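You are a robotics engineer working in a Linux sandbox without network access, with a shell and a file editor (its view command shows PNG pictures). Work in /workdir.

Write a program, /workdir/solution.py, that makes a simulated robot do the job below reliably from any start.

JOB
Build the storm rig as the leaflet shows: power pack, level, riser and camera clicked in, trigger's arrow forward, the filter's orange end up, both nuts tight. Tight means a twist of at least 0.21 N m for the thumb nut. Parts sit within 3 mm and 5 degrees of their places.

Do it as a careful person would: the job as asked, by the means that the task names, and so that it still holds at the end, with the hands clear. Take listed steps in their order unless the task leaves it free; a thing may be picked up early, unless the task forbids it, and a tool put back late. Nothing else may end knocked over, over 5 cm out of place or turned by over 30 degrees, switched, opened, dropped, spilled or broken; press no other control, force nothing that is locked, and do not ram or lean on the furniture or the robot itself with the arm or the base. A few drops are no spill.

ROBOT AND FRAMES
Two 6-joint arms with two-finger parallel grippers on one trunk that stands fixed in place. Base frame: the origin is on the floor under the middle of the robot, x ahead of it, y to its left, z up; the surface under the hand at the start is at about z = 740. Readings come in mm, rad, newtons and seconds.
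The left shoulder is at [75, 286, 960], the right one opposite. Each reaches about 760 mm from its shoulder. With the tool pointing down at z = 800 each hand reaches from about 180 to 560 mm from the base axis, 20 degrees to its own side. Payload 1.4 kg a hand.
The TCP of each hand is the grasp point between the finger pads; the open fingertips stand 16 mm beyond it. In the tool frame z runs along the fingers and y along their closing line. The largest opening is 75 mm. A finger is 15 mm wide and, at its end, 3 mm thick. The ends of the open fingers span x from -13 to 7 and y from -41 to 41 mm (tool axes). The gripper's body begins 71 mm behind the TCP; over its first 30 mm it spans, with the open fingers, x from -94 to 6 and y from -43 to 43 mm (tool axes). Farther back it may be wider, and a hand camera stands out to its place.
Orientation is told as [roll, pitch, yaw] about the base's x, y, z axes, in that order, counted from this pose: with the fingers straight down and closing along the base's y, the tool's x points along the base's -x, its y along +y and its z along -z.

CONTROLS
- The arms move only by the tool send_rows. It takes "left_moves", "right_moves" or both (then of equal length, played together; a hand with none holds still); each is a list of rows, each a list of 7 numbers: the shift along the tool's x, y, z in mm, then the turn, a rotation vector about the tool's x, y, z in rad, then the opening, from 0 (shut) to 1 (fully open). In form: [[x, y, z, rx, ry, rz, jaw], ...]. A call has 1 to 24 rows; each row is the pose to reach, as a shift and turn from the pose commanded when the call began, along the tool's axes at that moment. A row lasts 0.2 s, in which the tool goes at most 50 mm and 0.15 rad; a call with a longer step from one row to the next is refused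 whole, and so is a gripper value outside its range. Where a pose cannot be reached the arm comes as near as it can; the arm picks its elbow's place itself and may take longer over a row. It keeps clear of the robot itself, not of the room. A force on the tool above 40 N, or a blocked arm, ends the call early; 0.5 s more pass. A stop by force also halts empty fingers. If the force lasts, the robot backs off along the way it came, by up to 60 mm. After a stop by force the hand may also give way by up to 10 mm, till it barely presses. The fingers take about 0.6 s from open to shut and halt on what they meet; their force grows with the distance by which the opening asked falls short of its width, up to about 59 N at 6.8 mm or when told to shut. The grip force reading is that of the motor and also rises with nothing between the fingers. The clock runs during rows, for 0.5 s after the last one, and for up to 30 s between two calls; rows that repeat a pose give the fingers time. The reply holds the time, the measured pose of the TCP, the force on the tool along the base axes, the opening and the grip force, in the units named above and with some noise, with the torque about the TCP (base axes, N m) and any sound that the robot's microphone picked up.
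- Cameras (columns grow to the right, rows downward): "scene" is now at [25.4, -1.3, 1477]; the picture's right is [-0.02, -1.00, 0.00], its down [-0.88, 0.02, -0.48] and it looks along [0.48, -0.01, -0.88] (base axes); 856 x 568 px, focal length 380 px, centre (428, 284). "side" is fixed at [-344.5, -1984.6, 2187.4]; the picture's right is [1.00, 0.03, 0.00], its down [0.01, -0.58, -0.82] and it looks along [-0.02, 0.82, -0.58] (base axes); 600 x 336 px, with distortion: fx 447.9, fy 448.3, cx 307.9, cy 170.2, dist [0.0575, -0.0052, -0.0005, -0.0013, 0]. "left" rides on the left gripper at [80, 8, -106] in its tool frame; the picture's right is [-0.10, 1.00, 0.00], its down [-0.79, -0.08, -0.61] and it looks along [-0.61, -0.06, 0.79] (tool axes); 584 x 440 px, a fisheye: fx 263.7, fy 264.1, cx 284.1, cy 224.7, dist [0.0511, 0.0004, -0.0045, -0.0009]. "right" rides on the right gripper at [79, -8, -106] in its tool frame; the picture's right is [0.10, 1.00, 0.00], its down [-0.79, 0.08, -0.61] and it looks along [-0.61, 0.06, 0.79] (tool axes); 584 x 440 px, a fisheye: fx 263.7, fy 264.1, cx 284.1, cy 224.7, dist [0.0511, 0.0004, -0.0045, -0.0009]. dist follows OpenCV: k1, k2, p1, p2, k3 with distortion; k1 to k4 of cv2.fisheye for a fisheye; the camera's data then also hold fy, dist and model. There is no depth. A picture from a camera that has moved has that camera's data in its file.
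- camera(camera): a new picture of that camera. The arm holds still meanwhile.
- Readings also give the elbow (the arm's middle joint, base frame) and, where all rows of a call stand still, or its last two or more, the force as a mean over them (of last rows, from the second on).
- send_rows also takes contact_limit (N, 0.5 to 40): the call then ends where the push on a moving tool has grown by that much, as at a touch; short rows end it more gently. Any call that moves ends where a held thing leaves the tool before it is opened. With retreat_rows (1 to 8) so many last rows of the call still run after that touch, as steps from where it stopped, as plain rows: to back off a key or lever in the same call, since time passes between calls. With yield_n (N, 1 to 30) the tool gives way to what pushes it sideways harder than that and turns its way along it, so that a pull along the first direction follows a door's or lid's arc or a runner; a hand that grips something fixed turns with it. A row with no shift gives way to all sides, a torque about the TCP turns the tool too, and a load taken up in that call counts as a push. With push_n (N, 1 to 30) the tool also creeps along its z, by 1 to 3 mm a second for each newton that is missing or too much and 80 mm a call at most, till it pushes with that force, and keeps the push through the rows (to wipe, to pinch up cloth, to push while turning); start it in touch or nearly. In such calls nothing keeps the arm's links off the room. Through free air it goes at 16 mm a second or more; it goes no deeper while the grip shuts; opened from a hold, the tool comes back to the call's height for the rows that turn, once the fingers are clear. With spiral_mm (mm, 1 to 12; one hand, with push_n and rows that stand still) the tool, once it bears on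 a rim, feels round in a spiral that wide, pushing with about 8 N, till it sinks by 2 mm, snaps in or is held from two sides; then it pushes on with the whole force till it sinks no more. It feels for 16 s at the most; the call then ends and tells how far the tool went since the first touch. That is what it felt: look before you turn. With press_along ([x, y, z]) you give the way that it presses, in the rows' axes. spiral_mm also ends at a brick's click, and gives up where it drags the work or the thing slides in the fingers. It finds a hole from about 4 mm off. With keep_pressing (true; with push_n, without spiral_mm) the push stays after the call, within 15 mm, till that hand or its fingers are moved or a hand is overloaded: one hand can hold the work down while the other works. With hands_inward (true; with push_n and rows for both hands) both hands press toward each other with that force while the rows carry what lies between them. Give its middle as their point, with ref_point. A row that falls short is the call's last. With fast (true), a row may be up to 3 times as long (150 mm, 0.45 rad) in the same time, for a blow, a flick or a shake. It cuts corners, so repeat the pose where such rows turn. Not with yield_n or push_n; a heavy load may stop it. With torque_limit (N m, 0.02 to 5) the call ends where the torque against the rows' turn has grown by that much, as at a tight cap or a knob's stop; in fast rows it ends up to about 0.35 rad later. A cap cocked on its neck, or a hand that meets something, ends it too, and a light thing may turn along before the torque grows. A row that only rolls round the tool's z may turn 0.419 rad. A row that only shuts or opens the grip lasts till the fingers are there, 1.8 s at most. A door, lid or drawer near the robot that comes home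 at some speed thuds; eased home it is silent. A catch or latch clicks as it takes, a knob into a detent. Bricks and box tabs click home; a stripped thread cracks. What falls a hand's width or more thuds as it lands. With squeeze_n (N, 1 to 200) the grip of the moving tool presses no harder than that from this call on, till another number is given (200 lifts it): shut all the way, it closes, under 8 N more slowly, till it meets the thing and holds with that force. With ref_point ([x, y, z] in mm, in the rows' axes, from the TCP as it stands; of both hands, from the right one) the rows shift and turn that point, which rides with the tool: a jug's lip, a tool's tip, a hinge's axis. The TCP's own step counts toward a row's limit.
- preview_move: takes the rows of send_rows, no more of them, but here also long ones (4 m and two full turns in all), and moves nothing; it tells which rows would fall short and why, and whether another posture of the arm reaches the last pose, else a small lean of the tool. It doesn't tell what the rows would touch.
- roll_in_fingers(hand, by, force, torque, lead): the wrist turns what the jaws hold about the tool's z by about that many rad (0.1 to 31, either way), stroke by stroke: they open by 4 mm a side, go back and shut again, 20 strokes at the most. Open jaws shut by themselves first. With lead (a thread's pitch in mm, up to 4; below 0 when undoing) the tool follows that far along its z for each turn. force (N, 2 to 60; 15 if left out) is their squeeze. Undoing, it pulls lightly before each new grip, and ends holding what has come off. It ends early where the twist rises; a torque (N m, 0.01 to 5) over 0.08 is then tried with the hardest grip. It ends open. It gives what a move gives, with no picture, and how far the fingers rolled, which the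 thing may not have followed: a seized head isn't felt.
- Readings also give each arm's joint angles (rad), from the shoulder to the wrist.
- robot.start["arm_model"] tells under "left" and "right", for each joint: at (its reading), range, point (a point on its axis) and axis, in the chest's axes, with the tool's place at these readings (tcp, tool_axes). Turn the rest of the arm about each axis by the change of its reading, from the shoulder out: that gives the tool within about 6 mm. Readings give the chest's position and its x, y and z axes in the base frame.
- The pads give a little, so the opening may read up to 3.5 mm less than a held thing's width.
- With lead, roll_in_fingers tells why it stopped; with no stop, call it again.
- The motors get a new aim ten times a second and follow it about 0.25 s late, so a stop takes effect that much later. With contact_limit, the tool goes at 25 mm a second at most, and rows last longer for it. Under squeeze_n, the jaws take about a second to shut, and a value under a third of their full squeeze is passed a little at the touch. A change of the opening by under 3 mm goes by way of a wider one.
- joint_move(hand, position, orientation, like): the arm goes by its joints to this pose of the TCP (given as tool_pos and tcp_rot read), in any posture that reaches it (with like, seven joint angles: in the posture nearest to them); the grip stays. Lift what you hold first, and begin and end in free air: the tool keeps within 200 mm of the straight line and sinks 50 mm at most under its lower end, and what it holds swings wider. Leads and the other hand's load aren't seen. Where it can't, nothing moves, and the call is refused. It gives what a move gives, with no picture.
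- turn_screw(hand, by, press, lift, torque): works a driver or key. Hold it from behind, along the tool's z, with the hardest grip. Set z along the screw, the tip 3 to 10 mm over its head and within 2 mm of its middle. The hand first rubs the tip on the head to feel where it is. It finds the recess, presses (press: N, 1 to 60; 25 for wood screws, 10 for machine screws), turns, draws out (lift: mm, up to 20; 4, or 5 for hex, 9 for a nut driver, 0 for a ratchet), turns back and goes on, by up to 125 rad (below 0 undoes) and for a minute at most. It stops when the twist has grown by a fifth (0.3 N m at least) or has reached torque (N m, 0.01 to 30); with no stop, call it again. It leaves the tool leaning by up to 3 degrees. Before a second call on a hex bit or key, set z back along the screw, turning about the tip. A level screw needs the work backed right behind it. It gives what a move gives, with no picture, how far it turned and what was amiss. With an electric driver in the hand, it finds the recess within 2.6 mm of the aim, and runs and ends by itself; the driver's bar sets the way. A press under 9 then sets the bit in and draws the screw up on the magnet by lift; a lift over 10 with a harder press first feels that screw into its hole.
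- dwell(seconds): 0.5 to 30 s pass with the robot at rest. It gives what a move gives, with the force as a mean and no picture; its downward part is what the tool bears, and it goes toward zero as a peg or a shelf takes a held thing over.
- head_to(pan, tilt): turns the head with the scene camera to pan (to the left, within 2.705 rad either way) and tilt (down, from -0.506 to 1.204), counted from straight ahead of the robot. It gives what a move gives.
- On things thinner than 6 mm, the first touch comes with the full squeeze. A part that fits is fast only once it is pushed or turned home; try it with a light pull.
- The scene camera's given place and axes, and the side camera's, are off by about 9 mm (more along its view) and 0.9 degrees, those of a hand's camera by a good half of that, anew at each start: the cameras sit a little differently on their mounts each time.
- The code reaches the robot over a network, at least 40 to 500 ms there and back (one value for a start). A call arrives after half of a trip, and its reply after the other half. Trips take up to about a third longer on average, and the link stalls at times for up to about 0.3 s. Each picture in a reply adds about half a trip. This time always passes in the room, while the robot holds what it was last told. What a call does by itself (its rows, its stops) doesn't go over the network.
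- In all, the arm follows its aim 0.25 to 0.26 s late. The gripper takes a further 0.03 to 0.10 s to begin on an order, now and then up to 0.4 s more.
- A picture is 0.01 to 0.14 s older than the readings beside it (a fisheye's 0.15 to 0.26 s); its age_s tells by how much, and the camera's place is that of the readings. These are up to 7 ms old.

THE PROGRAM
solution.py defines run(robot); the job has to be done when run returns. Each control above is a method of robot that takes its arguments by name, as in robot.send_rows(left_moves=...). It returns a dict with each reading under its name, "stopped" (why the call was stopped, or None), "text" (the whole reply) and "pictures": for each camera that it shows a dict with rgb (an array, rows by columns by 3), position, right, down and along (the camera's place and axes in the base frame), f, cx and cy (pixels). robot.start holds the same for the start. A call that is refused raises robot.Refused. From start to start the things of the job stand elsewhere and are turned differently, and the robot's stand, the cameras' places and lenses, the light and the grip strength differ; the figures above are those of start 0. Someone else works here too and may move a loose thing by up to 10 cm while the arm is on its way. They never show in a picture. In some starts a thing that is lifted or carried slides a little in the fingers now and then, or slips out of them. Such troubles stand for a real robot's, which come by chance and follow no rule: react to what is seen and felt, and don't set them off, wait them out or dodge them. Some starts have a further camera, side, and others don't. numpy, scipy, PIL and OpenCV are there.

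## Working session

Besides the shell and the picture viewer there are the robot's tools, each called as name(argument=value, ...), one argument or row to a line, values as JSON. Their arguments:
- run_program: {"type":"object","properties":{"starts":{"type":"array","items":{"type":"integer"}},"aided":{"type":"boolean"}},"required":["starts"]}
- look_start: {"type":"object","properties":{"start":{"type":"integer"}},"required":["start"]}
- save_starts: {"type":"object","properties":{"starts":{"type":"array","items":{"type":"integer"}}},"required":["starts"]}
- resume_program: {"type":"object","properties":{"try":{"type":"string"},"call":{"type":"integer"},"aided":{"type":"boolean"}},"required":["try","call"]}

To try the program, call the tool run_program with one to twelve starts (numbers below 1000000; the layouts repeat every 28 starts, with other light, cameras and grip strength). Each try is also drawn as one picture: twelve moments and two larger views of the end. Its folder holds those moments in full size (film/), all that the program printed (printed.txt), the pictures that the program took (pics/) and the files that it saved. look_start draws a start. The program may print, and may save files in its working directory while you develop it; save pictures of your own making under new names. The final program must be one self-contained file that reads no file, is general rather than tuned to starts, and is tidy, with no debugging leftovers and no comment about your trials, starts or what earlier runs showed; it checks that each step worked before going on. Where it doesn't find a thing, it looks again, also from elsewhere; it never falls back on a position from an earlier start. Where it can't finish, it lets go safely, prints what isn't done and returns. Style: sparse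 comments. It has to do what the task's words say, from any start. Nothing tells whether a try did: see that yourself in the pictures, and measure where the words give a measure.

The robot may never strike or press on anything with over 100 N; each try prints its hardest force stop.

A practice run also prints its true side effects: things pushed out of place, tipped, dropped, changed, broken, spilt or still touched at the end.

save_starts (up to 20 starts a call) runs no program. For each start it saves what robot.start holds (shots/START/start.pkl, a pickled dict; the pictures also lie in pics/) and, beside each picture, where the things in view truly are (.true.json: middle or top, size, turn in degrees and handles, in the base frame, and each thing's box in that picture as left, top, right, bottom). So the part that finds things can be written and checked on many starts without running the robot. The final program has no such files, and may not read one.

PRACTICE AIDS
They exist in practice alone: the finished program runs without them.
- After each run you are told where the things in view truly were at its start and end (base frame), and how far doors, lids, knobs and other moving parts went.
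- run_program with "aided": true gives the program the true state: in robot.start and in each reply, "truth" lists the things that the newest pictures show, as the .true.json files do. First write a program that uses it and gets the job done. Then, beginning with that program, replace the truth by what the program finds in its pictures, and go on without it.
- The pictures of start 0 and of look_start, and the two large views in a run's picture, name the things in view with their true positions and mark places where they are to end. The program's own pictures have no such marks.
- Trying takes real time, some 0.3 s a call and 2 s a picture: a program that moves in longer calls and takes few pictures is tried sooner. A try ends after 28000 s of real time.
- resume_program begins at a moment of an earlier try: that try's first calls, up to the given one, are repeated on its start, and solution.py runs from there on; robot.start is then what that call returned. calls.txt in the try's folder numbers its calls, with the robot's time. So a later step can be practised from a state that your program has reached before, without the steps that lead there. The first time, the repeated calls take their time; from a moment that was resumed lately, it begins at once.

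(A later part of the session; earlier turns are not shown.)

run_program(
  starts=[0,2,3,4,5,8],
  aided=true,
)

```text
start 0: the program ran to its end; ended at 571 s after 257 calls; force stops 0; side effects: none; picture: runs/026_start0/film.png
truly, at the start (base frame, mm): ground plate middle [381.0, -42.0, 760.0], turned -95.0 degrees; lightning trigger middle [240.0, -184.0, 755.0], turned 68.0 degrees; filter holder middle [346.0, -419.0, 781.0], turned -78.0 degrees; square dark filter middle [414.0, -430.0, 782.0], turned -90.0 degrees; tall graduated filter middle [455.0, -430.0, 795.0], turned -90.0 degrees; round weight middle [693.0, 200.0, 748.0], turned -71.0 degrees; round weight middle [562.0, -13.0, 748.0], turned 179.0 degrees; roof post middle [505.0, 370.0, 847.0], turned -90.0 degrees; roof post middle [505.0, 300.0, 847.0], turned -90.0 degrees; rain roof middle [352.0, 261.0, 752.0], turned -88.0 degrees; camera riser middle [569.0, -380.0, 766.0], turned 99.0 degrees; power pack middle [575.0, -196.0, 760.0], turned -81.0 degrees; bubble level middle [235.0, -101.0, 750.0], turned -37.0 degrees; silver camera middle [446.0, -267.0, 788.0], turned 100.0 degrees; thumb nut middle [501.0, 212.0, 747.0], turned 5.0 degrees; thumb nut middle [238.0, 5.0, 747.0], turned -110.0 degrees
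truly, at the end (base frame, mm): ground plate middle [380.0, -45.0, 760.0], turned -74.0 degrees; lightning trigger middle [240.0, -184.0, 755.0], turned 68.0 degrees; filter holder middle [346.0, -419.0, 781.0], turned -78.0 degrees; square dark filter middle [414.0, -430.0, 782.0], turned -90.0 degrees; tall graduated filter middle [455.0, -430.0, 795.0], turned -90.0 degrees; round weight middle [404.0, 58.0, 757.0], turned -25.0 degrees; round weight middle [449.0, -161.0, 756.0], turned 106.0 degrees; roof post middle [505.0, 370.0, 847.0], turned -90.0 degrees; roof post middle [505.0, 300.0, 847.0], turned -90.0 degrees; rain roof middle [352.0, 261.0, 752.0], turned -88.0 degrees; camera riser middle [569.0, -380.0, 766.0], turned 99.0 degrees; power pack middle [435.0, -29.0, 769.0], turned 106.0 degrees; bubble level middle [342.0, -147.0, 759.0], turned -91.0 degrees; silver camera middle [283.0, -523.0, 788.0], turned -83.0 degrees; thumb nut middle [501.0, 212.0, 747.0], turned 5.0 degrees; thumb nut middle [374.0, 473.0, 747.0], turned -13.0 degrees
cpu 145 calls 257 ["('PRINT', 'Not done: round weight, camera riser, silver camera, lightning trigger, filter holder, square dark filter, tall graduated filter, roof post, roof post, rain roof, thumb nut, thumb nut.')"]

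start 2: the program ran to its end; ended at 1600 s after 744 calls; force stops 0; side effects: none; picture: runs/026_start2/film.png
truly, at the start (base frame, mm): ground plate middle [451.0, -119.0, 760.0], turned -92.0 degrees; lightning trigger middle [565.0, -499.0, 755.0], turned -53.0 degrees; filter holder middle [300.0, -514.0, 781.0], turned -95.0 degrees; square dark filter middle [464.0, -480.0, 782.0], turned -90.0 degrees; tall graduated filter middle [505.0, -480.0, 795.0], turned -90.0 degrees; round weight middle [623.0, 327.0, 748.0], turned -108.0 degrees; round weight middle [578.0, 85.0, 748.0], turned -102.0 degrees; roof post middle [555.0, 320.0, 847.0], turned -90.0 degrees; roof post middle [555.0, 250.0, 847.0], turned -90.0 degrees; rain roof middle [404.0, 210.0, 752.0], turned -60.0 degrees; camera riser middle [386.0, -382.0, 766.0], turned -160.0 degrees; power pack middle [644.0, -52.0, 760.0], turned 130.0 degrees; bubble level middle [316.0, -249.0, 750.0], turned -36.0 degrees; silver camera middle [603.0, -372.0, 788.0], turned -178.0 degrees; thumb nut middle [298.0, -189.0, 747.0], turned -122.0 degrees; thumb nut middle [251.0, -42.0, 747.0], turned -95.0 degrees
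truly, at the end (base frame, mm): ground plate middle [408.0, -136.0, 760.0], turned -73.0 degrees; lightning trigger middle [415.0, -133.0, 901.0], turned -72.0 degrees; filter holder middle [328.0, -160.0, 838.0], turned -73.0 degrees; square dark filter middle [329.0, -160.0, 838.0], turned -73.0 degrees; tall graduated filter middle [321.0, -162.0, 850.0], turned 107.0 degrees; round weight middle [431.0, -33.0, 757.0], turned -44.0 degrees; roof post middle [361.0, -49.0, 851.0], turned -165.0 degrees; roof post middle [418.0, -234.0, 851.0], turned -165.0 degrees; rain roof middle [390.0, -141.0, 947.0], turned -73.0 degrees; camera riser middle [401.0, -140.0, 775.0], turned -73.0 degrees; power pack middle [464.0, -119.0, 769.0], turned 107.0 degrees; bubble level middle [373.0, -239.0, 759.0], turned -33.0 degrees; silver camera middle [384.0, -143.0, 843.0], turned -73.0 degrees; thumb nut middle [361.0, -49.0, 945.0], turned 142.0 degrees; thumb nut middle [418.0, -234.0, 945.0], turned -92.0 degrees
cpu 163 calls 744 ["('PRINT', 'The storm rig is built.')"]

start 3: the program ran to its end; ended at 2004 s after 949 calls; force stops 0; side effects: none; picture: runs/026_start3/film.png
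truly, at the start (base frame, mm): ground plate middle [440.0, -218.0, 760.0], turned -84.0 degrees; lightning trigger middle [566.0, -577.0, 755.0], turned -156.0 degrees; filter holder middle [357.0, -552.0, 781.0], turned 119.0 degrees; square dark filter middle [464.0, -580.0, 782.0], turned -90.0 degrees; tall graduated filter middle [505.0, -580.0, 795.0], turned -90.0 degrees; round weight middle [523.0, 27.0, 748.0], turned 12.0 degrees; round weight middle [728.0, 122.0, 748.0], turned 169.0 degrees; roof post middle [555.0, 220.0, 847.0], turned -90.0 degrees; roof post middle [555.0, 150.0, 847.0], turned -90.0 degrees; rain roof middle [374.0, 52.0, 752.0], turned -88.0 degrees; camera riser middle [409.0, -438.0, 766.0], turned 84.0 degrees; power pack middle [604.0, -215.0, 760.0], turned 89.0 degrees; bubble level middle [584.0, -329.0, 750.0], turned -57.0 degrees; silver camera middle [528.0, -426.0, 788.0], turned 5.0 degrees; thumb nut middle [298.0, -143.0, 747.0], turned -142.0 degrees; thumb nut middle [292.0, -412.0, 747.0], turned -113.0 degrees
truly, at the end (base frame, mm): ground plate middle [387.0, -28.0, 760.0], turned -75.0 degrees; lightning trigger middle [394.0, -26.0, 901.0], turned -75.0 degrees; filter holder middle [306.0, -50.0, 838.0], turned -75.0 degrees; square dark filter middle [307.0, -50.0, 838.0], turned 106.0 degrees; tall graduated filter middle [298.0, -52.0, 850.0], turned 105.0 degrees; round weight middle [412.0, 75.0, 757.0], turned -81.0 degrees; round weight middle [461.0, -103.0, 757.0], turned 173.0 degrees; roof post middle [342.0, 60.0, 851.0], turned -166.0 degrees; roof post middle [393.0, -127.0, 851.0], turned -167.0 degrees; rain roof middle [368.0, -33.0, 947.0], turned -74.0 degrees; camera riser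 middle [380.0, -32.0, 775.0], turned -75.0 degrees; power pack middle [443.0, -13.0, 769.0], turned -74.0 degrees; bubble level middle [348.0, -130.0, 759.0], turned -152.0 degrees; silver camera middle [362.0, -35.0, 843.0], turned -75.0 degrees; thumb nut middle [342.0, 60.0, 945.0], turned 46.0 degrees; thumb nut middle [393.0, -127.0, 945.0], turned 142.0 degrees
cpu 193 calls 949 ["('PRINT', 'The storm rig is built.')"]

start 4: the program ran to its end; ended at 705 s after 285 calls; force stops 0; side effects: none; picture: runs/026_start4/film.png
truly, at the start (base frame, mm): ground plate middle [421.0, -38.0, 760.0], turned -91.0 degrees; lightning trigger middle [536.0, -469.0, 755.0], turned -86.0 degrees; filter holder middle [293.0, -495.0, 781.0], turned 84.0 degrees; square dark filter middle [414.0, -430.0, 782.0], turned -90.0 degrees; tall graduated filter middle [455.0, -430.0, 795.0], turned -90.0 degrees; round weight middle [642.0, 254.0, 748.0], turned 2.0 degrees; round weight middle [598.0, 72.0, 748.0], turned 15.0 degrees; roof post middle [505.0, 370.0, 847.0], turned -90.0 degrees; roof post middle [505.0, 300.0, 847.0], turned -90.0 degrees; rain roof middle [345.0, 228.0, 752.0], turned -162.0 degrees; camera riser middle [365.0, -282.0, 766.0], turned 7.0 degrees; power pack middle [594.0, -152.0, 760.0], turned -178.0 degrees; bubble level middle [265.0, -35.0, 750.0], turned 102.0 degrees; silver camera middle [495.0, -298.0, 788.0], turned -71.0 degrees; thumb nut middle [259.0, 22.0, 747.0], turned -121.0 degrees; thumb nut middle [585.0, -39.0, 747.0], turned -63.0 degrees
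truly, at the end (base frame, mm): ground plate middle [378.0, 1.0, 760.0], turned -73.0 degrees; lightning trigger middle [536.0, -469.0, 755.0], turned -86.0 degrees; filter holder middle [293.0, -495.0, 781.0], turned 84.0 degrees; square dark filter middle [414.0, -430.0, 782.0], turned -90.0 degrees; tall graduated filter middle [455.0, -430.0, 795.0], turned -90.0 degrees; round weight middle [642.0, 254.0, 748.0], turned 2.0 degrees; round weight middle [598.0, 72.0, 748.0], turned 15.0 degrees; roof post middle [505.0, 370.0, 847.0], turned -90.0 degrees; roof post middle [505.0, 300.0, 847.0], turned -90.0 degrees; rain roof middle [345.0, 228.0, 752.0], turned -162.0 degrees; camera riser middle [365.0, -282.0, 766.0], turned 7.0 degrees; power pack middle [405.0, 456.0, 759.0], turned -173.0 degrees; bubble level middle [343.0, -102.0, 759.0], turned -176.0 degrees; silver camera middle [495.0, -298.0, 788.0], turned -71.0 degrees; thumb nut middle [287.0, 459.0, 747.0], turned 122.0 degrees; thumb nut middle [585.0, -39.0, 747.0], turned -63.0 degrees
cpu 117 calls 285 ["('PRINT', 'Not done: power pack, round weight, round weight, camera riser, silver camera, lightning trigger, filter holder, square dark filter, tall graduated filter, roof post, roof post, rain roof, "]

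start 5: the program ran to its end; ended at 683 s after 340 calls; force stops 0; side effects: none; picture: runs/026_start5/film.png
truly, at the start (base frame, mm): ground plate middle [454.0, -249.0, 760.0], turned -95.0 degrees; lightning trigger middle [308.0, -651.0, 755.0], turned -29.0 degrees; filter holder middle [272.0, -530.0, 781.0], turned 121.0 degrees; square dark filter middle [414.0, -630.0, 782.0], turned -90.0 degrees; tall graduated filter middle [455.0, -630.0, 795.0], turned -90.0 degrees; round weight middle [608.0, 113.0, 748.0], turned -40.0 degrees; round weight middle [624.0, -55.0, 748.0], turned -34.0 degrees; roof post middle [505.0, 170.0, 847.0], turned -90.0 degrees; roof post middle [505.0, 100.0, 847.0], turned -90.0 degrees; rain roof middle [353.0, 130.0, 752.0], turned 62.0 degrees; camera riser middle [378.0, -461.0, 766.0], turned -130.0 degrees; power pack middle [277.0, -224.0, 760.0], turned 174.0 degrees; bubble level middle [247.0, -675.0, 750.0], turned -88.0 degrees; silver camera middle [516.0, -485.0, 788.0], turned 61.0 degrees; thumb nut middle [249.0, -162.0, 747.0], turned -153.0 degrees; thumb nut middle [302.0, -348.0, 747.0], turned 137.0 degrees
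truly, at the end (base frame, mm): ground plate middle [419.0, -170.0, 760.0], turned -91.0 degrees; lightning trigger middle [409.0, -388.0, 755.0], turned 177.0 degrees; filter holder middle [272.0, -529.0, 781.0], turned 121.0 degrees; square dark filter middle [414.0, -630.0, 782.0], turned -90.0 degrees; tall graduated filter middle [455.0, -630.0, 795.0], turned -90.0 degrees; round weight middle [473.0, -79.0, 757.0], turned 19.0 degrees; round weight middle [470.0, -262.0, 757.0], turned 59.0 degrees; roof post middle [505.0, 170.0, 847.0], turned -90.0 degrees; roof post middle [505.0, 100.0, 847.0], turned -90.0 degrees; rain roof middle [353.0, 130.0, 752.0], turned 62.0 degrees; camera riser middle [411.0, -172.0, 775.0], turned -91.0 degrees; power pack middle [477.0, -171.0, 769.0], turned -91.0 degrees; bubble level middle [354.0, -257.0, 759.0], turned -125.0 degrees; silver camera middle [393.0, -169.0, 843.0], turned -91.0 degrees; thumb nut middle [305.0, -766.0, 747.0], turned -21.0 degrees; thumb nut middle [302.0, -348.0, 747.0], turned 137.0 degrees
cpu 106 calls 340 ["('PRINT', 'Not done: lightning trigger, filter holder, square dark filter, tall graduated filter, roof post, roof post, rain roof, thumb nut, thumb nut.')"]

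start 8: the program ran to its end; ended at 1009 s after 498 calls; force stops 0; side effects: none; picture: runs/026_start8/film.png
truly, at the start (base frame, mm): ground plate middle [355.0, -50.0, 760.0], turned -90.0 degrees; lightning trigger middle [503.0, -526.0, 755.0], turned -151.0 degrees; filter holder middle [301.0, -458.0, 781.0], turned -92.0 degrees; square dark filter middle [364.0, -430.0, 782.0], turned -90.0 degrees; tall graduated filter middle [405.0, -430.0, 795.0], turned -90.0 degrees; round weight middle [546.0, 243.0, 748.0], turned -28.0 degrees; round weight middle [360.0, 150.0, 748.0], turned 81.0 degrees; roof post middle [455.0, 370.0, 847.0], turned -90.0 degrees; roof post middle [455.0, 300.0, 847.0], turned -90.0 degrees; rain roof middle [279.0, 349.0, 752.0], turned -87.0 degrees; camera riser middle [258.0, -271.0, 766.0], turned -44.0 degrees; power pack middle [518.0, -301.0, 760.0], turned 100.0 degrees; bubble level middle [195.0, -58.0, 750.0], turned 150.0 degrees; silver camera middle [400.0, -279.0, 788.0], turned 26.0 degrees; thumb nut middle [217.0, 51.0, 747.0], turned 173.0 degrees; thumb nut middle [481.0, 42.0, 747.0], turned 0.0 degrees
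truly, at the end (base frame, mm): ground plate middle [355.0, -50.0, 760.0], turned -90.0 degrees; lightning trigger middle [362.0, -51.0, 901.0], turned -91.0 degrees; filter holder middle [271.0, -50.0, 838.0], turned -90.0 degrees; square dark filter middle [273.0, -50.0, 838.0], turned 90.0 degrees; tall graduated filter middle [264.0, -50.0, 850.0], turned 89.0 degrees; round weight middle [407.0, 42.0, 757.0], turned -133.0 degrees; round weight middle [407.0, -142.0, 757.0], turned -2.0 degrees; roof post middle [335.0, -147.0, 851.0], turned -180.0 degrees; roof post middle [247.0, 101.0, 748.0], turned -85.0 degrees; rain roof middle [279.0, 349.0, 752.0], turned -87.0 degrees; camera riser middle [347.0, -52.0, 775.0], turned -90.0 degrees; power pack middle [413.0, -50.0, 769.0], turned -90.0 degrees; bubble level middle [291.0, -138.0, 759.0], turned -52.0 degrees; silver camera middle [329.0, -50.0, 843.0], turned -90.0 degrees; thumb nut middle [527.0, 475.0, 747.0], turned -58.0 degrees; thumb nut middle [481.0, 42.0, 747.0], turned 0.0 degrees
cpu 143 calls 498 ['(\'CRASH\', \'iew = self.survey()\\n  File "solution.py", line 2404, in g\\n    TR.clear(); x=f(s,*a); s.note(tag,\\\' \\\'.join(TR)); return x\\n                  ~^^^^^^\\n  File "solution.py", line 1651, in s']
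```

```bash
cd /workdir; cat show.py; cat tmp/mo_all.txt | head -60; for s in 0 4 5 8; do echo == $s; python show.py "runs/026_start$s" 0 | cut -c1-220 | tail -42; done
```

```text
"""python show.py RUNGLOB [level] [from call] [to call]: 0 notes, 1 + looks, 2 + contact calls, 3 all"""
import sys,glob,pickle,numpy as np,re
np.set_printoptions(precision=1,suppress=True,linewidth=200)
lv=int(sys.argv[2]) if len(sys.argv)>2 else 0; a=int(sys.argv[3]) if len(sys.argv)>3 else 0; b=int(sys.argv[4]) if len(sys.argv)>4 else 1e9
def fm(x): return f'{x:.1f}' if isinstance(x,float) else re.sub(r' +',' ',str(x)).replace('[ ','[')
for d in sorted(glob.glob('/workdir/runs/'+sys.argv[1])):
    print('==',d.split('/')[-1]); L=pickle.load(open(d+'/calls.pkl','rb')); n=L[0][2].get('offset',0)-1
    for name,kw,r,t in L:
        if name!='note' and 'refused' not in r: n+=1
        if not a<=n<=b: continue
        if name=='note':
            if r[0] in('state','mark') or r[0] in('look','survey','held') and lv<1: continue
            print(n,*map(fm,r))
        elif 'refused' in r: print(n,'REFUSED',r['refused'][:200])
        elif name not in('camera','start'):
            opt={k:v for k,v in kw.items() if not k.endswith('_moves') and k!='press_along'}; h='left' if 'left_moves' in kw or kw.get('hand')=='left' else 'right'
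            extra=[l for l in r['text'].split('\n') if not re.match(r'(left|right)[_ ]|clock|chest|head pan',l)]
            if lv>=3 or lv>=2 and opt or r['stopped'] and lv>=1 or 'heard' in r:
                print(n,h[0],len(kw.get(h+'_moves',[])),opt or '',fm(np.array(r[h+'_tool_pos'])),'F',fm(np.array(r[h+'_wrist_force']).round()),'w',r[h+'_grip_width'],' '.join(extra)[:260])
0  (381,-42,-95)->(340,-20,-60)~nut ~nut lev:r0 pac:r18[14]> pac:r0 wei:r30 wei:l44 ris:r10 cam:r0 tri:r12> tri:r10 hol:r0 fil:r0 fil:r10 pos:l30 pos:l20 roo:l20 nut:l0> nut:r0 <4.2> nut:l0 <4.2> | 264c 2266r 124p 68s
3  (440,-218,-84)->(383,0,-75)~roof ~roofX 
    !!Setback: the rain roof cannot be shifted. (440,-218,-84)->(383,0,-75)~roof ~roof lev:r0 pac:r20[9]> pac:r10 wei:l20 DRAGweig wei:l44 ris:r0 cam:r10 tri:r31[12]> tri:r20 hol:r10 fil:r10 fil:r20 pos:l30 pos:l30 roo:r30 nut:r0 <4.2> nut:r44[9]> nut:l0 <4.2>
5  (454,-249,-95)->(380,-160,-95)~pack ~pack ~nut lev:r0 pac:r0 wei:l30 wei:r38 ris:r0 cam:r0 tri:r10 hol:r10 fil:r10 fil:r20 pos:r44 pos:l30 roo:r20 nut:r0 <4.2> nut:r0 <4.3> | 242c 2121r 116p 93s
8  (355,-50,-90)->(355,-50,-90) ~nut lev:r12 pac:r19[11]> pac:r0 wei:l0 wei:l30 ris:r10> ris:r0 cam:r0> cam:r0 tri:r10 hol:r0 fil:r10 fil:r10 pos:l30 pos:l20 roo:l20 nut:l0 <4.2> nut:l0> nut:r0 <4.2> | 266c 2363r 125p 71s
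10  (450,-172,-90)->(343,-160,-90)~nut~nut ~nut ~nut lev:r0 pac:r12 wei:r30 wei:r38 ris:r0 cam:r0 tri:r38 hol:r30 fil:r10 fil:r20 pos:l50 pos:l30 roo:r20 nut:r0 <4.3> nut:l0> nut:r0 <4.2> | 253c 2207r 120p 77s
13  (451,-112,-91)->(343,-80,-91)~nut ~nut lev:r0 pac:r20[7]> pac:r0 wei:l0 wei:r38 ris:r0 cam:r0 tri:r10 hol:r10 fil:r10 fil:r10 pos:l30 pos:l20 roo:l30 nut:r0 <4.3> nut:r0 <4.2> | 237c 1989r 116p 66s
15  (455,-100,-90)->(343,-80,-90)~nut~leve ~nut ~leve lev:l0 pac:l44 wei:l0 wei:r30 ris:r10 cam:r0 tri:r10 hol:r20> hol:r10 fil:r10 fil:r10 pos:l30 pos:l20 roo:l30 nut:l0 <4.2> nut:r0 <4.3> | 259c 2336r 120p 73s
17  (463,-132,-98)->(391,0,-90)~nut~nut ~nut ~nut lev:r0 pac:r30 wei:l30 wei:r44 ris:r10 cam:r10 tri:r0> tri:r20 hol:r66[13]> hol:l60 fil:r20 fil:r38 pos:l30 pos:l30 roo:l30 nut:l0 <4.2> nut:r0 <4.2> | 273c 2470r 124p 87s
19  (324,-294,93)->(300,-180,93) lev:r0 pac:r0[8]> pac:r0 wei:r10 wei:r44 ris:r0 cam:r0 tri:r20 hol:r30 fil:r10 fil:r20 pos:l20 pos:r30 roo:r10 nut:r44[8]> nut:r0 <4.3> 
    !!Setback: there is no way to bring a thumb nut to its place. 
    !!Setback: there is no way to bring a thumb nut to its place. | 228c 1981r 109p 81s
21  (359,-131,-92)->(340,-120,-75) ~nut lev:r0 pac:r30 wei:l0 wei:l38 ris:r0 cam:r0 tri:r25[7]> tri:r10 hol:r0 fil:r0 fil:r10 pos:l38 pos:l20 roo:l30 nut:r0 <4.2> nut:l44[8]> nut:r0 <4.2> | 249c 2197r 120p 90s
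24  (419,-38,-91)->(343,-40,-91) lev:r0 pac:r51[12]> pac:r10 wei:r44 wei:l44 ris:r0> ris:r0 cam:r20> cam:r10 tri:r10 hol:r10 fil:r10 fil:r10 pos:l30 pos:l20 roo:l20 nut:l0 <4.2> nut:r0 <4.2> | 247c 2071r 120p 48s
1  (353,-58,-91)->(320,-80,-75) lev:l20 pac:r10 wei:l0 wei:l30 ris:r0 cam:r0 tri:r38> tri:r10 hol:r12 fil:r0 fil:r10 pos:l30 pos:l10 roo:l0> roo:l20 nut:r0 <4.2> 
    !!Setback: there is no way to bring a thumb nut to its place. 
    !!Setback: there is no way to bring a thumb nut to its place. | 227c 2018r 109p 54s
4  (421,-38,-91)->(380,-20,-91) ~nut lev:l10 pac:r30 wei:l30 wei:l30 ris:r0> ris:r0 cam:r0 tri:r10 hol:r10 fil:r10 fil:r20 pos:l30 pos:l20 roo:l20 nut:l0 <4.2> nut:r44[8]> nut:r0 <4.2> | 254c 2246r 120p 123s
6  (518,-23,-115)->(363,80,-105)~nut ~nut lev:r0 pac:r44 wei:l38 wei:l46[13]> wei:r0 ris:r10 cam:r10> cam:r10 tri:r12 hol:r20> hol:r20 fil:r20 fil:r20 pos:l20 pos:l30 roo:l20 nut:r0 <4.2> nut:l0 <4.2> | 271c 2380r 124p 122s
9  (394,-48,-87)->(360,-20,-87) ~nut lev:r0 pac:r38 wei:l0 wei:l38 ris:r10 cam:r10 tri:r0> tri:r20 hol:r10 fil:r10 fil:r20 pos:l30 pos:l20 roo:l20 nut:r0 <4.2> nut:r44[9]> nut:l0 <4.2> | 253c 2195r 120p 84s
11  (421,-90,-87)->(360,-20,-75)~nut ~nut ~nut lev:r38 pac:r30 wei:l0 wei:l38 ris:r12 cam:r0 tri:r20 hol:r12 fil:r10 fil:r20 pos:l30 pos:l20 roo:l20 nut:l0 <4.2> nut:r0 <4.2> | 242c 2114r 116p 66s
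14  (456,-131,-93)->(383,-20,-93) lev:r0 pac:r38 wei:l44 DRAGweig wei:l44 ris:r0 cam:r10 tri:r0> tri:r20 hol:r10> hol:r10 fil:r10 fil:r20 pos:l30 pos:l30 roo:l30 nut:r0 <4.2> nut:l44[8]> nut:l0 <4.2> | 265c 2292r 123p 91s
16  (359,-117,-90)->(320,-60,-75) ~nutX lev:r0 ~nutX pac:r30 ~nutX wei:l0 ~nutX wei:l20 ~nutX ris:r0 ~nutX cam:r0 ~nutX tri:r10> tri:r10 ~nutX hol:r12 ~nutX fil:r10 ~nutX fil:r10 ~nutX pos:l30 ~nutX pos:l10 ~nut roo:l20 nut:r0 <4.2> nut:r0 <4.2> | 237c 2083r 1
18  (401,-171,-67)->(320,-120,-75) lev:r0 pac:r38 wei:l30 wei:r30 ris:r0 cam:r0 tri:r0 hol:r0 fil:r0 fil:r10 pos:l38 pos:l20 roo:l20 nut:r0 <4.3> nut:l0 <4.2> | 220c 1975r 108p 74s
20  (405,0,-90)->(405,0,-90) ~nut ~nut lev:r0 pac:r30 wei:l20 wei:l44 ris:r0 cam:r10 tri:r38> tri:r20 hol:r10 fil:r20 fil:r20 pos:l30 pos:l20 roo:l30 nut:l0 <4.2> nut:r0 <4.2> | 246c 2214r 117p 80s
22  (427,-275,-97)->(400,-200,-97) ~nut lev:r30 pac:r0 wei:r30 wei:l44> wei:r0 ris:r20 cam:r0 tri:r10 hol:r38 fil:r10 fil:r20 pos:r44 pos:l30 roo:r20 nut:l0> nut:r0 <4.2> 
    !!Setback: there is no way to bring a thumb nut to its place. 
    !!Setback: there is no way to bring a thumb nut to its place. | 242c 2187r 113p 110s
25  (355,-122,-92)->(320,-80,-105) ~nut lev:r0 pac:r20 wei:l0 wei:l30 ris:r0 cam:r20> cam:r0 tri:r20 hol:r10 fil:r10 fil:r10 pos:l30 pos:l20 roo:l30 nut:r0 <4.3> nut:l0 <4.2> | 238c 2099r 116p 51s
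== 0
== 4
== 5
== 8
```

View /workdir/runs/026_start2/film.png

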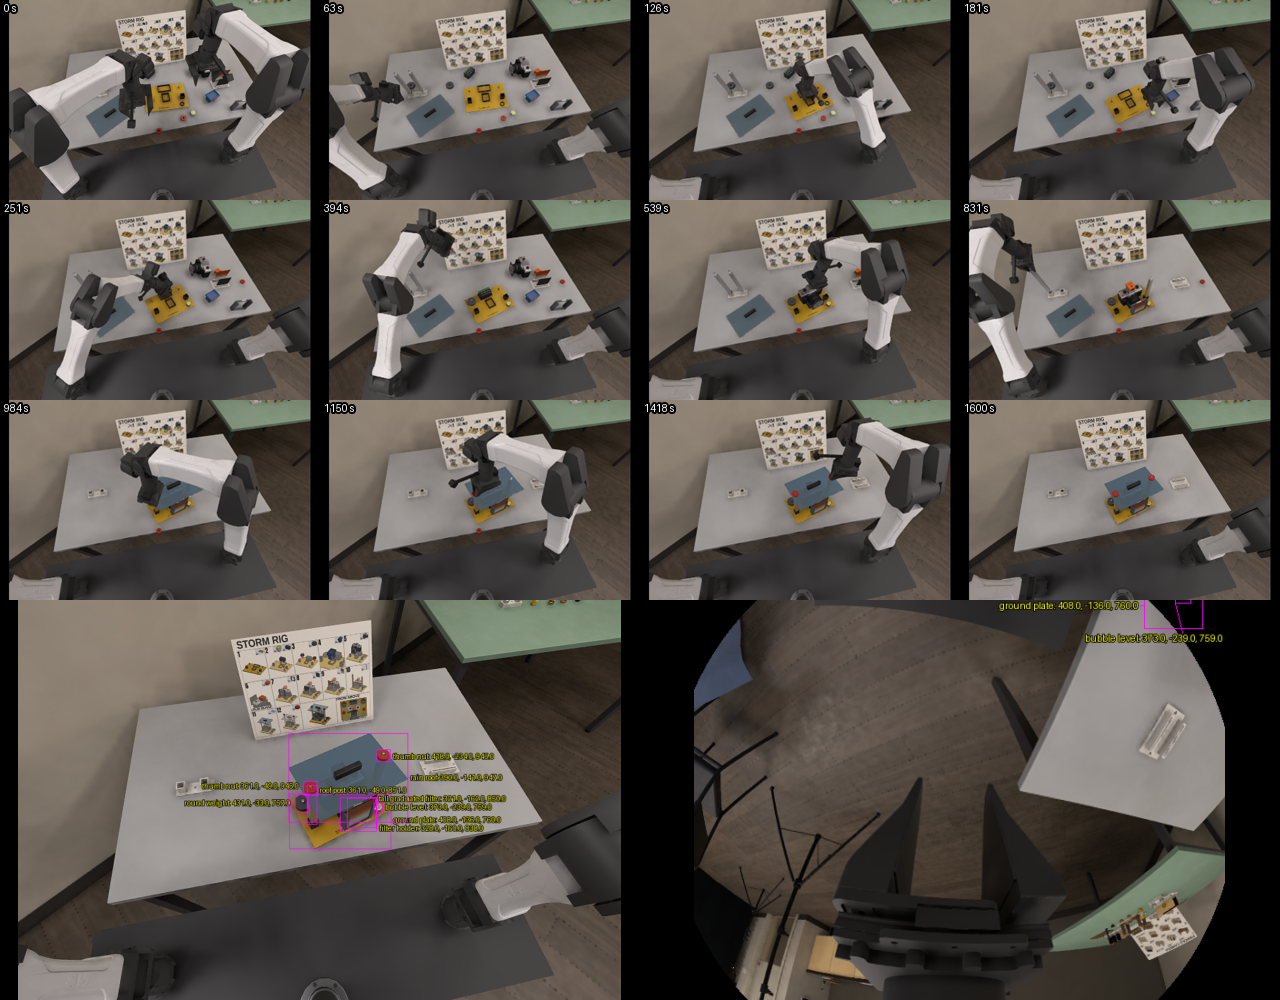

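```bash
cd /workdir && for s in 0 4; do python show.py "026_start$s" 0 | cut -c1-200 | grep -v -E ' (aimed|lowered|seen) ' | tail -50; done
```

```text
== 026_start0
26 plate [365.3 -39. ] -94.9 [360. -40.] -75.0 []
39 strain [-18.8 1. 5.8 0.5 -4.2 1.6]
43 aside thumb nut 12.3
62 step 0 bubble level right 0.0 1.0 False
86 r 6 {'contact_limit': 6} [341.8 -151.4 773.7] F [0. 0. 2.] w 23.2 heard: snap
90 left [-0. 0.2 -0.2] ['snap']
90 aside silver camera 0.0
107 step 1 power pack right 30.0 9.4 True
124 step 1 power pack right 0.0 0.4 False
149 r 8 {'push_n': 12} [434.1 -32. 782.9] F [-4. -4. 11.] w 38.2 heard: snap
153 left [-0. -0.1 0.6] ['snap']
153 step 2 round weight left 38.0 3.5 False
187 left [-0.1 -0. -0.1] []
187 step 3 round weight left 44.0 4.0 False
218 PRINT Setback: the ground plate does not stand as expected.
220 PRINT Setback: the ground plate does not stand as expected.
227 step 3 round weight left 38.0 0.9 False
241 PRINT Setback: the ground plate does not stand as expected.
243 PRINT Setback: the ground plate does not stand as expected.
253 PRINT Setback: no round weight is in sight.
256 PRINT Setback: there is no way to bring a round weight to its place.
257 PRINT Setback: there is no way to bring a round weight to its place.
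257 PRINT Stopped: too many setbacks.
257 PRINT Not done: round weight, camera riser, silver camera, lightning trigger, filter holder, square dark filter, tall graduated filter, roof post, roof post, rain roof, thumb nut, thumb nut.
== 026_start4
26 plate [411.6 -38. ] -91.4 [360. 0.] -75.0 ['thumb nut']
26 aside thumb nut 0.0
59 strain [-47.8 5.7 3. 0.7 -12.3 -2.1]
63 step 0 bubble level left 10.0 1.3 False
68 PRINT Setback: the bubble level does not stand as expected.
71 step 0 bubble level left 20.0 3.3 False
77 PRINT Setback: the bubble level does not stand as expected.
80 step 0 bubble level left 30.0 5.6 False
107 l 8 {'push_n': 12} [351.6 -98.8 768.6] F [-4. 5. 13.] w 23.4 heard: snap
111 left [0.3 -0. -0. ] ['snap']
111 step 1 power pack right 30.0 1.0 False
124 PRINT Setback: the power pack slipped out of the fingers.
127 step 1 power pack right 20.0 9.5 True
130 PRINT Setback: the power pack does not stand as expected.
133 step 1 power pack left 44.0 10.2 True
151 step 1 power pack left 10.0 0.5 False
162 PRINT Setback: the power pack slipped out of the fingers.
164 step 1 power pack left 20.0 2.2 False
193 spiral [-1.7 1.7 10.3]
198 PRINT Setback: the power pack did not go home.
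213 spiral [-2.2 2.9 10.8]
217 PRINT Setback: the power pack did not go home.
226 step 1 power pack left 10.0 0.5 False
252 spiral [-1.5 2.9 11.5]
256 PRINT Setback: the power pack did not go home.
272 spiral [0.2 -1.3 13.2]
276 PRINT Setback: the power pack did not go home.
276 PRINT Stopped: too many setbacks.
285 PRINT Not done: power pack, round weight, round weight, camera riser, silver camera, lightning trigger, filter holder, square dark filter, tall graduated filter, roof post, roof post, rain roof, t
```

```bash
cd /workdir && for s in 5 8; do python show.py "026_start$s" 0 | cut -c1-200 | grep -v -E ' (aimed|lowered|seen) ' | tail -50; done
```

```text
== 026_start5
30 plate [442.4 -241. ] -94.7 [400. -160.] -90.0 []
40 strain [-22.1 -14.1 8.2 4.4 -5.5 0.9]
44 step 0 bubble level right 0.0 1.0 False
65 spiral [0.7 0.9 -1.8]
70 left [-0. 0.1 -0.7] []
76 r 7 {'contact_limit': 5} [355.4 -256.3 783.5] F [0. 0. 3.] w 0.0 heard: snap stopped in row 4 (right hand): the force on the tool changed by as much as was asked; the commanded pose now lies on the
78 pressed home [0. 0.1 -0.3] ['snap']
78 aside thumb nut 0.0
94 step 1 power pack right 0.0 0.3 False
123 PRINT Setback: the power pack did not go home.
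140 PRINT Setback: the power pack did not go home.
147 step 1 power pack right 0.0 0.3 False
169 r 8 {'push_n': 12} [479. -161.8 786.1] F [-7. -3. 11.] w 38.3 heard: snap
173 left [0.8 0.3 2.6] ['snap']
173 step 2 round weight left 30.0 3.0 False
205 spiral [-1. 1.8 -2.2]
210 left [-0.2 0. -0.4] []
210 step 3 round weight right 44.0 3.2 False
243 left [-0.1 0.2 0.3] []
243 step 4 camera riser right 0.0 1.0 False
266 r 6 {'push_n': 10, 'spiral_mm': 3} [412.4 -162.7 803.5] F [-1. -0. 2.] w 65.6 the right tool went since the first touch: [0.2, -0.7, -0.7] heard: snap stopped in row 6 (right hand): it sank and be
266 spiral [1.2 1.2 0.3]
270 left [-0.1 -0. 0.4] ['snap']
270 step 5 silver camera right 0.0 0.0 False
295 r 8 {'push_n': 12} [422.4 -199.5 867.5] F [0. -1. 7.] w 41.9 heard: snap
299 left [-0.1 0.1 0.6] ['snap']
299 step 6 lightning trigger right 0.0 3.9 False
305 PRINT Setback: the right hand met something on its way.
309 step 6 lightning trigger right 0.0 1.6 True
319 PRINT Setback: the lightning trigger does not show in the hand.
319 PRINT Setback: there is no room for the hand at the lightning trigger.
322 PRINT Setback: the lightning trigger does not show in the hand.
324 PRINT Setback: the lightning trigger does not show in the hand.
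326 PRINT Setback: the lightning trigger does not show in the hand.
328 PRINT Setback: the lightning trigger does not show in the hand.
328 PRINT Stopped: too many setbacks.
330 PRINT Setback: the lightning trigger does not show in the hand.
340 PRINT Not done: lightning trigger, filter holder, square dark filter, tall graduated filter, roof post, roof post, rain roof, thumb nut, thumb nut.
166 left [-0.2 0. -0.6] ['snap']
166 step 2 round weight left 0.0 1.7 False
204 left [-0.3 0.2 0. ] []
204 step 3 round weight right 20.0 2.3 False
235 spiral [0.9 -0.4 -2. ]
240 left [-0. 0.2 -0.7] []
240 step 4 camera riser right 10.0 1.1 True
256 step 4 camera riser right 0.0 0.9 False
279 r 8 {'push_n': 12} [345.4 -49. 801.7] F [-0. 2. 11.] w 65.7 heard: snap
283 left [-0.1 -0.2 0.4] ['snap']
283 step 5 silver camera right 0.0 1.0 True
301 step 5 silver camera right 0.0 1.0 False
328 r 6 {'push_n': 10, 'spiral_mm': 3} [357.8 -89.6 864.6] F [6. 5. 4.] w 41.8 the right tool went since the first touch: [-0.8, 1.2, -6.0] heard: snap stopped in row 6 (right hand): it sank and bears
328 spiral [-1.9 -0.9 -1.3]
332 left [-0. -0.1 0.5] ['snap']
332 step 6 lightning trigger right 10.0 0.2 False
365 left [0.1 -0.3 -0.3] []
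365 step 7 filter holder right 0.0 2.8 False
396 left [0.3 0.2 0.8] []
396 step 8 square dark filter right 10.0 1.5 False
424 left [-0. -0.3 0.2] []
424 step 9 tall graduated filter right 10.0 1.1 False
454 left [0. -0. 0.1] []
454 step 10 roof post left 30.0 0.6 False
482 spiral [3.6 2.6 -2.2]
487 left [0.1 0. 0.9] []
487 step 11 roof post left 10.0 0.2 False
496 l 16  [335.3 48.8 995.8] F [1. -0. -0.] w 0.0 heard: thud stopped in row 14 (left hand): the held thing left the tool; the commanded pose is now the measured one
496 PRINT Setback: the roof post slipped out of the fingers.
498 CRASH iew = self.survey()
 File "solution.py", line 2404, in g
 TR.clear(); x=f(s,*a); s.note(tag,' '.join(TR)); return x
 ~^^^^^^
 File "solution.py", line 1651, in survey
 self.find_missing(view)
 ~~~~~~~~~~~~~~~~~^^^^^^
 File "solution.py", line 1637, in find_missing
 if not thing.known and self.find(view, thing, merit):
 ~~~~~~~~~^^^^^^^^^^^^^^^^^^^^
 File "solution.py", line 2395, in _find
 T=t.T; was=t.known; x=_find0(s,v,t,*a,**k)
 ~~~~~~^^^^^^^^^^^^^^
 File "solution.py", line 1597, in find
 spots = self.likely_spots(view, thing, 5) if spots is None else spots
 ~~~~~~~~~~~~~~~~~^^^^^^^^^^^^^^^^
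 File "solution.py", line 1564, in likely_spots
 colour, heights, width = CUES[thing.kind]
 ~~~~^^^^^^^^^^^^
KeyError: <<run_path>.Kind object at 0x7ff9bdd98f50>
```

```bash
cd /workdir && python show.py "026_start4" 3 111 165 | cut -c1-250; cat tmp/v.py
```

```text
== 026_start4
111 look plat0.81/4 came0.58/4 rise0.65/2 pack0.76/0 weig0.87/4 nut0.84/0 leve0.62/4
111 left [0.3 -0. -0. ] ['snap']
111 step 1 power pack right 30.0 1.0 False
112 l 15  [393.8 405.4 932.1] F [0. 0. -1.] w 33.1 
113 l 15  [78.1 534.4 1006. ] F [-0. 1. 0.] w 33.1 
114 r 13  [486.2 -421.7 924.9] F [-2. 1. -1.] w 56.6 
115 r 13  [570. -145.7 832.8] F [-0. 0. 1.] w 56.6 
116 look came0.79/2 pack0.84/6 weig0.97/2 nut0.94/1
117 r 6  [581.8 -145.5 806.2] F [-4. -0. -0.] w 56.6 
118 look came0.85/8 pack0.82/2 weig0.95/2 nut0.95/1
119 r 7 {'contact_limit': 14} [595.5 -143.7 785.8] F [-3. -0. 1.] w 56.6 
120 r 1  [596.3 -143.6 786. ] F [0. 0. 0.] w 38.2 
121 r 5  [593.2 -144.4 799.9] F [1. 0. -3.] w 38.2 
122 r 3  [595. -144.6 805.8] F [1. 1. -3.] w 38.2 
123 r 13  [496.4 -61.5 888.4] F [-4. -1. -1.] w 38.6 
124 r 13  [489.7 -54.1 882.5] F [3. 1. 0.] w 0.0 stopped in row 3 (right hand): the held thing left the tool; the commanded pose is now the measured one
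124 PRINT Setback: the power pack slipped out of the fingers.
125 r 14  [352.5 -504.9 967.9] F [2. -3. 1.] w 74.9 
126 r 14  [74.7 -533.3 1007.9] F [0. -2. 1.] w 74.9 
127 survey plat0.93/1 roof0.98/2 leaf0.89/10 rise0.89/1 nut0.90/3 nut0.92/3 trig0.87/1 came0.77/1 weig0.96/8 weig0.96/5 hold0.90/1 +pack
127 step 1 power pack right 20.0 9.5 True
128 r 15  [425.9 -469.6 957.1] F [-3. 3. -2.] w 56.2 
129 r 15  [544. -134.5 835.9] F [-1. -1. 2.] w 56.2 
130 look plat0.79/1 roof0.91/5 pack0.51/10 weig0.94/3 FOUND pack 0mm 180deg
130 PRINT Setback: the power pack does not stand as expected.
131 r 15  [345.4 -525.8 972.5] F [2. -1. 1.] w 56.2 
132 r 15  [75. -532.5 1006.6] F [-0. -1. -1.] w 56.2 
133 survey plat0.93/0 roof0.97/2 leaf0.89/11 rise0.89/1 nut0.91/2 nut0.92/3 trig0.86/1 came0.77/1 pack0.69/1 weig0.97/8 weig0.96/4 hold0.90/1
133 step 1 power pack left 44.0 10.2 True
134 l 18  [558.3 328.6 946. ] F [-4. -0. -1.] w 74.9 
135 l 17  [527.4 -86.2 815.2] F [-1. 0. 1.] w 74.9 
136 look plat0.79/3 came0.52/2 pack0.47/7 stan0.65/3 weig0.95/3 nut0.80/1 ?filt0.41/1
137 l 6  [547.1 -91.9 792.4] F [-4. 3. 0.] w 74.9 
138 look plat0.74/4 came0.54/3 pack0.47/15 weig0.89/2 nut0.83/0
139 l 7 {'contact_limit': 14} [562.4 -96.8 774.5] F [-3. 3. 0.] w 74.9 
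140 l 3 {'contact_limit': 14} [562.8 -98.3 774.7] F [1. -3. -1.] w 74.9 
141 l 1  [562.4 -98.3 773.4] F [1. -1. 1.] w 70.6 
142 l 5  [558. -95.1 785.1] F [-1. 0. -1.] w 70.6 
143 l 4  [560.5 -96.8 793.1] F [0. -1. -4.] w 70.6 
144 l 20  [664.4 291.8 1088.8] F [5. 0. -1.] w 70.6 
145 l 19  [416.2 439.3 787.2] F [0. -0. -2.] w 70.6 
146 look roof0.95/2 stan0.78/1 post0.78/1
146 held pack0.82/16
147 l 6  [400.3 439.7 768.7] F [0. -2. -0.] w 70.6 
148 l 6 {'contact_limit': 5} [401.3 439.1 765.5] F [1. -0. -3.] w 70.6 stopped in row 3 (left hand): the force on the tool changed by as much as was asked; the commanded pose now lies on the row's line, as far along as the tool got
149 l 1  [401.2 439.2 765.4] F [1. 0. -1.] w 74.9 
150 l 7  [360.2 444.5 802.4] F [1. 0. -1.] w 74.9 
151 look roof0.95/1 pack0.55/18 nut0.88/19 stan0.85/5 post0.84/0 post0.84/2
151 step 1 power pack left 10.0 0.5 False
152 l 22  [400.4 425.2 828.2] F [-0. 0. 2.] w 56.2 
153 look stan0.58/1 !pack0.15/0 nut0.93/1 post0.88/1 FOUND pack 5mm 1deg
154 l 6  [401.5 429.6 800.6] F [-0. -1. 2.] w 56.2 
155 look stan0.52/8 pack0.51/4 nut0.89/2 post0.85/1
156 l 7 {'contact_limit': 14} [400.9 437.1 774.9] F [-1. 0. 2.] w 56.2 
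157 l 3 {'contact_limit': 14} [398.3 437.3 772.9] F [3. 0. -1.] w 56.2 
158 l 3 {'contact_limit': 14} [400.8 438.1 774.1] F [-0. -1. -1.] w 56.2 
159 l 3 {'contact_limit': 14} [401.1 436.6 774.6] F [2. 1. 0.] w 56.2 
160 l 1  [400.5 436.2 775.2] F [1. 0. -0.] w 39.8 
161 l 5  [399.5 434.7 793. ] F [-1. 0. -3.] w 39.8 
162 l 16  [395.3 328.8 916.1] F [2. 1. 0.] w 0.0 stopped in row 9 (left hand): the held thing left the tool; the commanded pose is now the measured one
162 PRINT Setback: the power pack slipped out of the fingers.
163 l 16  [75.4 535.2 1006.4] F [0. 1. 1.] w 74.9 
164 survey plat0.93/0 roof0.98/2 leaf0.89/12 rise0.89/1 nut0.89/2 nut0.93/5 trig0.85/1 came0.77/1 weig0.96/7 weig0.96/4 hold0.90/1 +pack
164 step 1 power pack left 20.0 2.2 False
165 l 17  [389.9 388.8 829.1] F [0. -0. 1.] w 55.8 
"""python tmp/v.py RUN call[:span] ... : held part and base, as believed after the look"""
exec(open('dev.py').read())
ims=[]
for a in sys.argv[2:]:
    n,span=(list(map(int,a.split(':')))+[0])[:2]
    E,arm,r=moment(sys.argv[1],n)
    if arm.held:
        step=max([s for s in range(len(STEPS)) if STEPS[s][0] is arm.held.kind and s not in E.fitted][:1]); base=E.seat_of(step).base
        v,seen=E.look(arm,base); E.see_held(v,arm); ts=[arm.held,base]
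    else:
        v,seen=E.look(arm); t=min(E.present(),key=lambda t:t.shape.distance(apply(inv(t.T),arm.T[None,:3,3]))[0]); ts=[t]
    ims.append(closeup(E,v,ts[0],span or None,500,n,ts)); print(n,TR)
sheet(ims,min(3,len(ims)))
```

```bash
cd /workdir && cat dev.py; python show.py "026_start8" 3 487 498 | cut -c1-250
```

```text
import os
os.environ['OMP_NUM_THREADS']=os.environ['OPENBLAS_NUM_THREADS']='1'
import sys,glob,pickle,json,time
from PIL import Image
for _f in sorted(glob.glob('/workdir/src/*.py')): exec(compile(open(_f).read(),_f,'exec'))
cv2.setNumThreads(1)
np.set_printoptions(precision=2,suppress=True,linewidth=200)
def logs(pat):
    out=[]
    for f in sorted(glob.glob(f'/workdir/runs/{pat}/log.pkl')):
        for tag,c,r in pickle.load(open(f,'rb')): out.append((f.split('/')[-2],tag,c,r))
    return out
def sheet(ims,cols,name='/workdir/tmp/m.png'):
    ims=list(ims); h=max(i.shape[0] for i in ims); w=max(i.shape[1] for i in ims)
    ims=[np.pad(i,((0,h-i.shape[0]),(0,w-i.shape[1]),(0,0))) for i in ims]
    while len(ims)%cols: ims.append(np.zeros_like(ims[0]))
    Image.fromarray(np.vstack([np.hstack(ims[i:i+cols]) for i in range(0,len(ims),cols)])).save(name)
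PAL=[(255,0,255),(0,255,255),(0,255,0),(255,0,0)]
def zoom(view,c,span,n=500,draw=(),gamma=.7,label=None):
    """virtual camera on point c (camera frame); draw = list of uv arrays"""
    a=unit(c); D=np.linalg.norm(c); u=unit(-EX+a[0]*a) if view.fisheye is not None else unit(EX-a[0]*a); v=np.cross(a,u); s=(np.arange(n)-n/2)*span/n
    uv=view.project(c+s[None,:,None]*u+s[:,None,None]*v).astype(np.float32)
    im=cv2.remap(view.raw,uv,None,cv2.INTER_CUBIC); im=(255*np.clip(im/255,0,1)**gamma).astype(np.uint8)
    for k,pts in enumerate(draw):
        if not len(pts): continue
        d=view.rays(pts); d=d*(D/(d@a))[:,None]; xy=np.c_[d@u,d@v]*n/span+n/2
        for x,y in xy:
            if 0<=x<n and 0<=y<n: cv2.circle(im,(int(x*16),int(y*16)),14,PAL[k%4],-1,cv2.LINE_AA,4)
    if label is not None: cv2.putText(im,str(label),(3,16),0,.55,(255,0,0),2)
    return im
def overlay(E,view,k=1.,label=None,crop=None):
    im=cv2.resize(np.clip(view.rgb*170,0,255).astype(np.uint8),None,fx=k,fy=k,interpolation=cv2.INTER_CUBIC)
    for t in E.present():
        m=Match(view,[(t.shape,np.eye(4))],E.scene(view,[t])); M=inv(view.camera.T)@t.T
        e=m.edges(M,m.nearby(M),int(np.clip(m.size(M)*2.5*k,15,250)))
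        for x,y in (e.uv+.5)*k-.5: cv2.circle(im,(int(x*16),int(y*16)),9,PAL[0],-1,cv2.LINE_AA,4)
    if crop: im=np.ascontiguousarray(im[int(crop[1]*k):int(crop[3]*k),int(crop[0]*k):int(crop[2]*k)])
    if label is not None: cv2.putText(im,str(label),(3,16),0,.55,(255,0,0),2)
    return im
def truth_of(s):
    T={}
    for f in sorted(glob.glob(f'/workdir/shots/{s%28}/pics/*.true.json')):
        for t in json.load(open(f))['things']: T[(t['name'],tuple(t['centre']))]=t
    return list(T.values())
def errors(E,truth):
    out={}
    for i,t in enumerate(E.things):
        ts=[u for u in truth if u['name']==t.kind.name]
        if t not in E.present(): out[t]=None; continue
        if not ts: continue
        c=apply(t.T,t.shape.middle); u=min(ts,key=lambda u:norm(np.array(u['centre'])-c))
        out[t]=np.r_[c-u['centre'],0 if t.kind.round else np.degrees(wrap(yaw_of(t.T)-np.radians(u['yaw']),t.kind.period))]
    return out
def short(t): return t.kind.name.split()[-1][:4]
class Still:
    def __init__(s,start): s.start=start
def calls(run):
    d=glob.glob(f'/workdir/runs/{run}')[-1]; L=pickle.load(open(d+'/calls.pkl','rb')); n=L[0][2].get('offset',0)
    F={c:sorted(glob.glob(f'{d}/pics/*_{c}.png'),key=lambda f:int(f.split('/')[-1].split('_')[0])) for c in ('left','right','scene','side')}
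    for name,kw,r,t in L:
        if name=='note': continue
        r['no']=n
        for c,p in r.get('pictures',{}).items(): p['file']=F[c].pop(0) if F.get(c) else None
        n+=1
    return L
def pic(p): return {**p,'rgb':np.array(Image.open(p['file']).convert('RGB'))}
exec(open('/workdir/rec.py').read()); np.set_printoptions(precision=2)
def start_of(L): return {**L[0][2],'pictures':{k:pic(p) for k,p in L[0][2]['pictures'].items()}}
def shots_of(E,L):
    for name,kw,r,t in L[1:]:
        if name=='note' or 'refused' in r: continue
        if 'left_tool_pos' in r: E.take(r)
        for c,p in r['pictures'].items():
            yield {a.name:a for a in E.arms}.get(c),pic(p),r
RUNS14=[f'014_start{s}' for s in (30,31,32,34,35,36,45,47,50,52,54,55)]
def moment(run,n):
    """state just before picture call n, the view, and the arm"""
    L=calls(run); k=-1; state=None
    for name,kw,r,t in L:
        if name=='note':
            if r[0]=='state': state=r[1]
        elif 'refused' not in r and r['no']==n:
            E=thaw(state,Still(None)); c=kw['camera']; arm={a.name:a for a in E.arms}.get(c); p=pic(r['pictures'][c])
            E.picture=lambda a=None:E.view(p,arm); return E,arm,r
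def closeup(E,v,t,span=None,n=400,label=None,things=None):
    M=inv(v.camera.T)@t.T; d=[]
    for u in things or [t]:
        m=Match(v,[(u.shape,np.eye(4))],E.scene(v,[u])); N=inv(v.camera.T)@u.T; d.append(m.edges(N,m.nearby(N),300).uv)
    return zoom(v,apply(M,t.shape.middle),span or 2.6*t.shape.reach,n,d,label=label)
def kind(E,k): return [t for t in E.things if t.kind is k]
== 026_start8
487 look plat0.65/1 post0.68/1
487 left [0.1 0. 0.9] []
487 step 11 roof post left 10.0 0.2 False
488 l 20  [449.5 299.9 977.3] F [3. 0. 1.] w 34.2 
489 look plat0.67/1 stan0.69/1 post0.61/0
490 l 5  [452.4 300.4 950. ] F [3. -1. 2.] w 34.2 
491 look plat0.68/0 stan0.70/0 nut0.93/1 post0.64/0
492 l 7 {'contact_limit': 14} [455.1 299.8 926.6] F [0. -0. 1.] w 34.2 
493 l 3 {'contact_limit': 14} [456.6 299.6 925.2] F [-3. 1. -0.] w 34.2 
494 l 1  [456.6 299.7 924.4] F [-3. 1. 0.] w 15.2 
495 l 9  [457.7 300. 967.6] F [-2. 0. -2.] w 15.2 
496 l 16  [335.3 48.8 995.8] F [1. -0. -0.] w 0.0 heard: thud stopped in row 14 (left hand): the held thing left the tool; the commanded pose is now the measured one
496 PRINT Setback: the roof post slipped out of the fingers.
497 l 23  [76.4 534.3 1004.9] F [0. 2. 2.] w 74.5 
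498 CRASH iew = self.survey()
 File "solution.py", line 2404, in g
 TR.clear(); x=f(s,*a); s.note(tag,' '.join(TR)); return x
 ~^^^^^^
 File "solution.py", line 1651, in survey
 self.find_missing(view)
 ~~~~~~~~~~~~~~~~~^^^^^^
 File "solution.py", line 1637, in find_missing
 if not thing.known and self.find(view, thing, merit):
 ~~~~~~~~~^^^^^^^^^^^^^^^^^^^^
 File "solution.py", line 2395, in _find
 T=t.T; was=t.known; x=_find0(s,v,t,*a,**k)
 ~~~~~~^^^^^^^^^^^^^^
 File "solution.py", line 1597, in find
 spots = self.likely_spots(view, thing, 5) if spots is None else spots
 ~~~~~~~~~~~~~~~~~^^^^^^^^^^^^^^^^
 File "solution.py", line 1564, in likely_spots
 colour, heights, width = CUES[thing.kind]
 ~~~~^^^^^^^^^^^^
KeyError: <<run_path>.Kind object at 0x7ff9bdd98f50>
```

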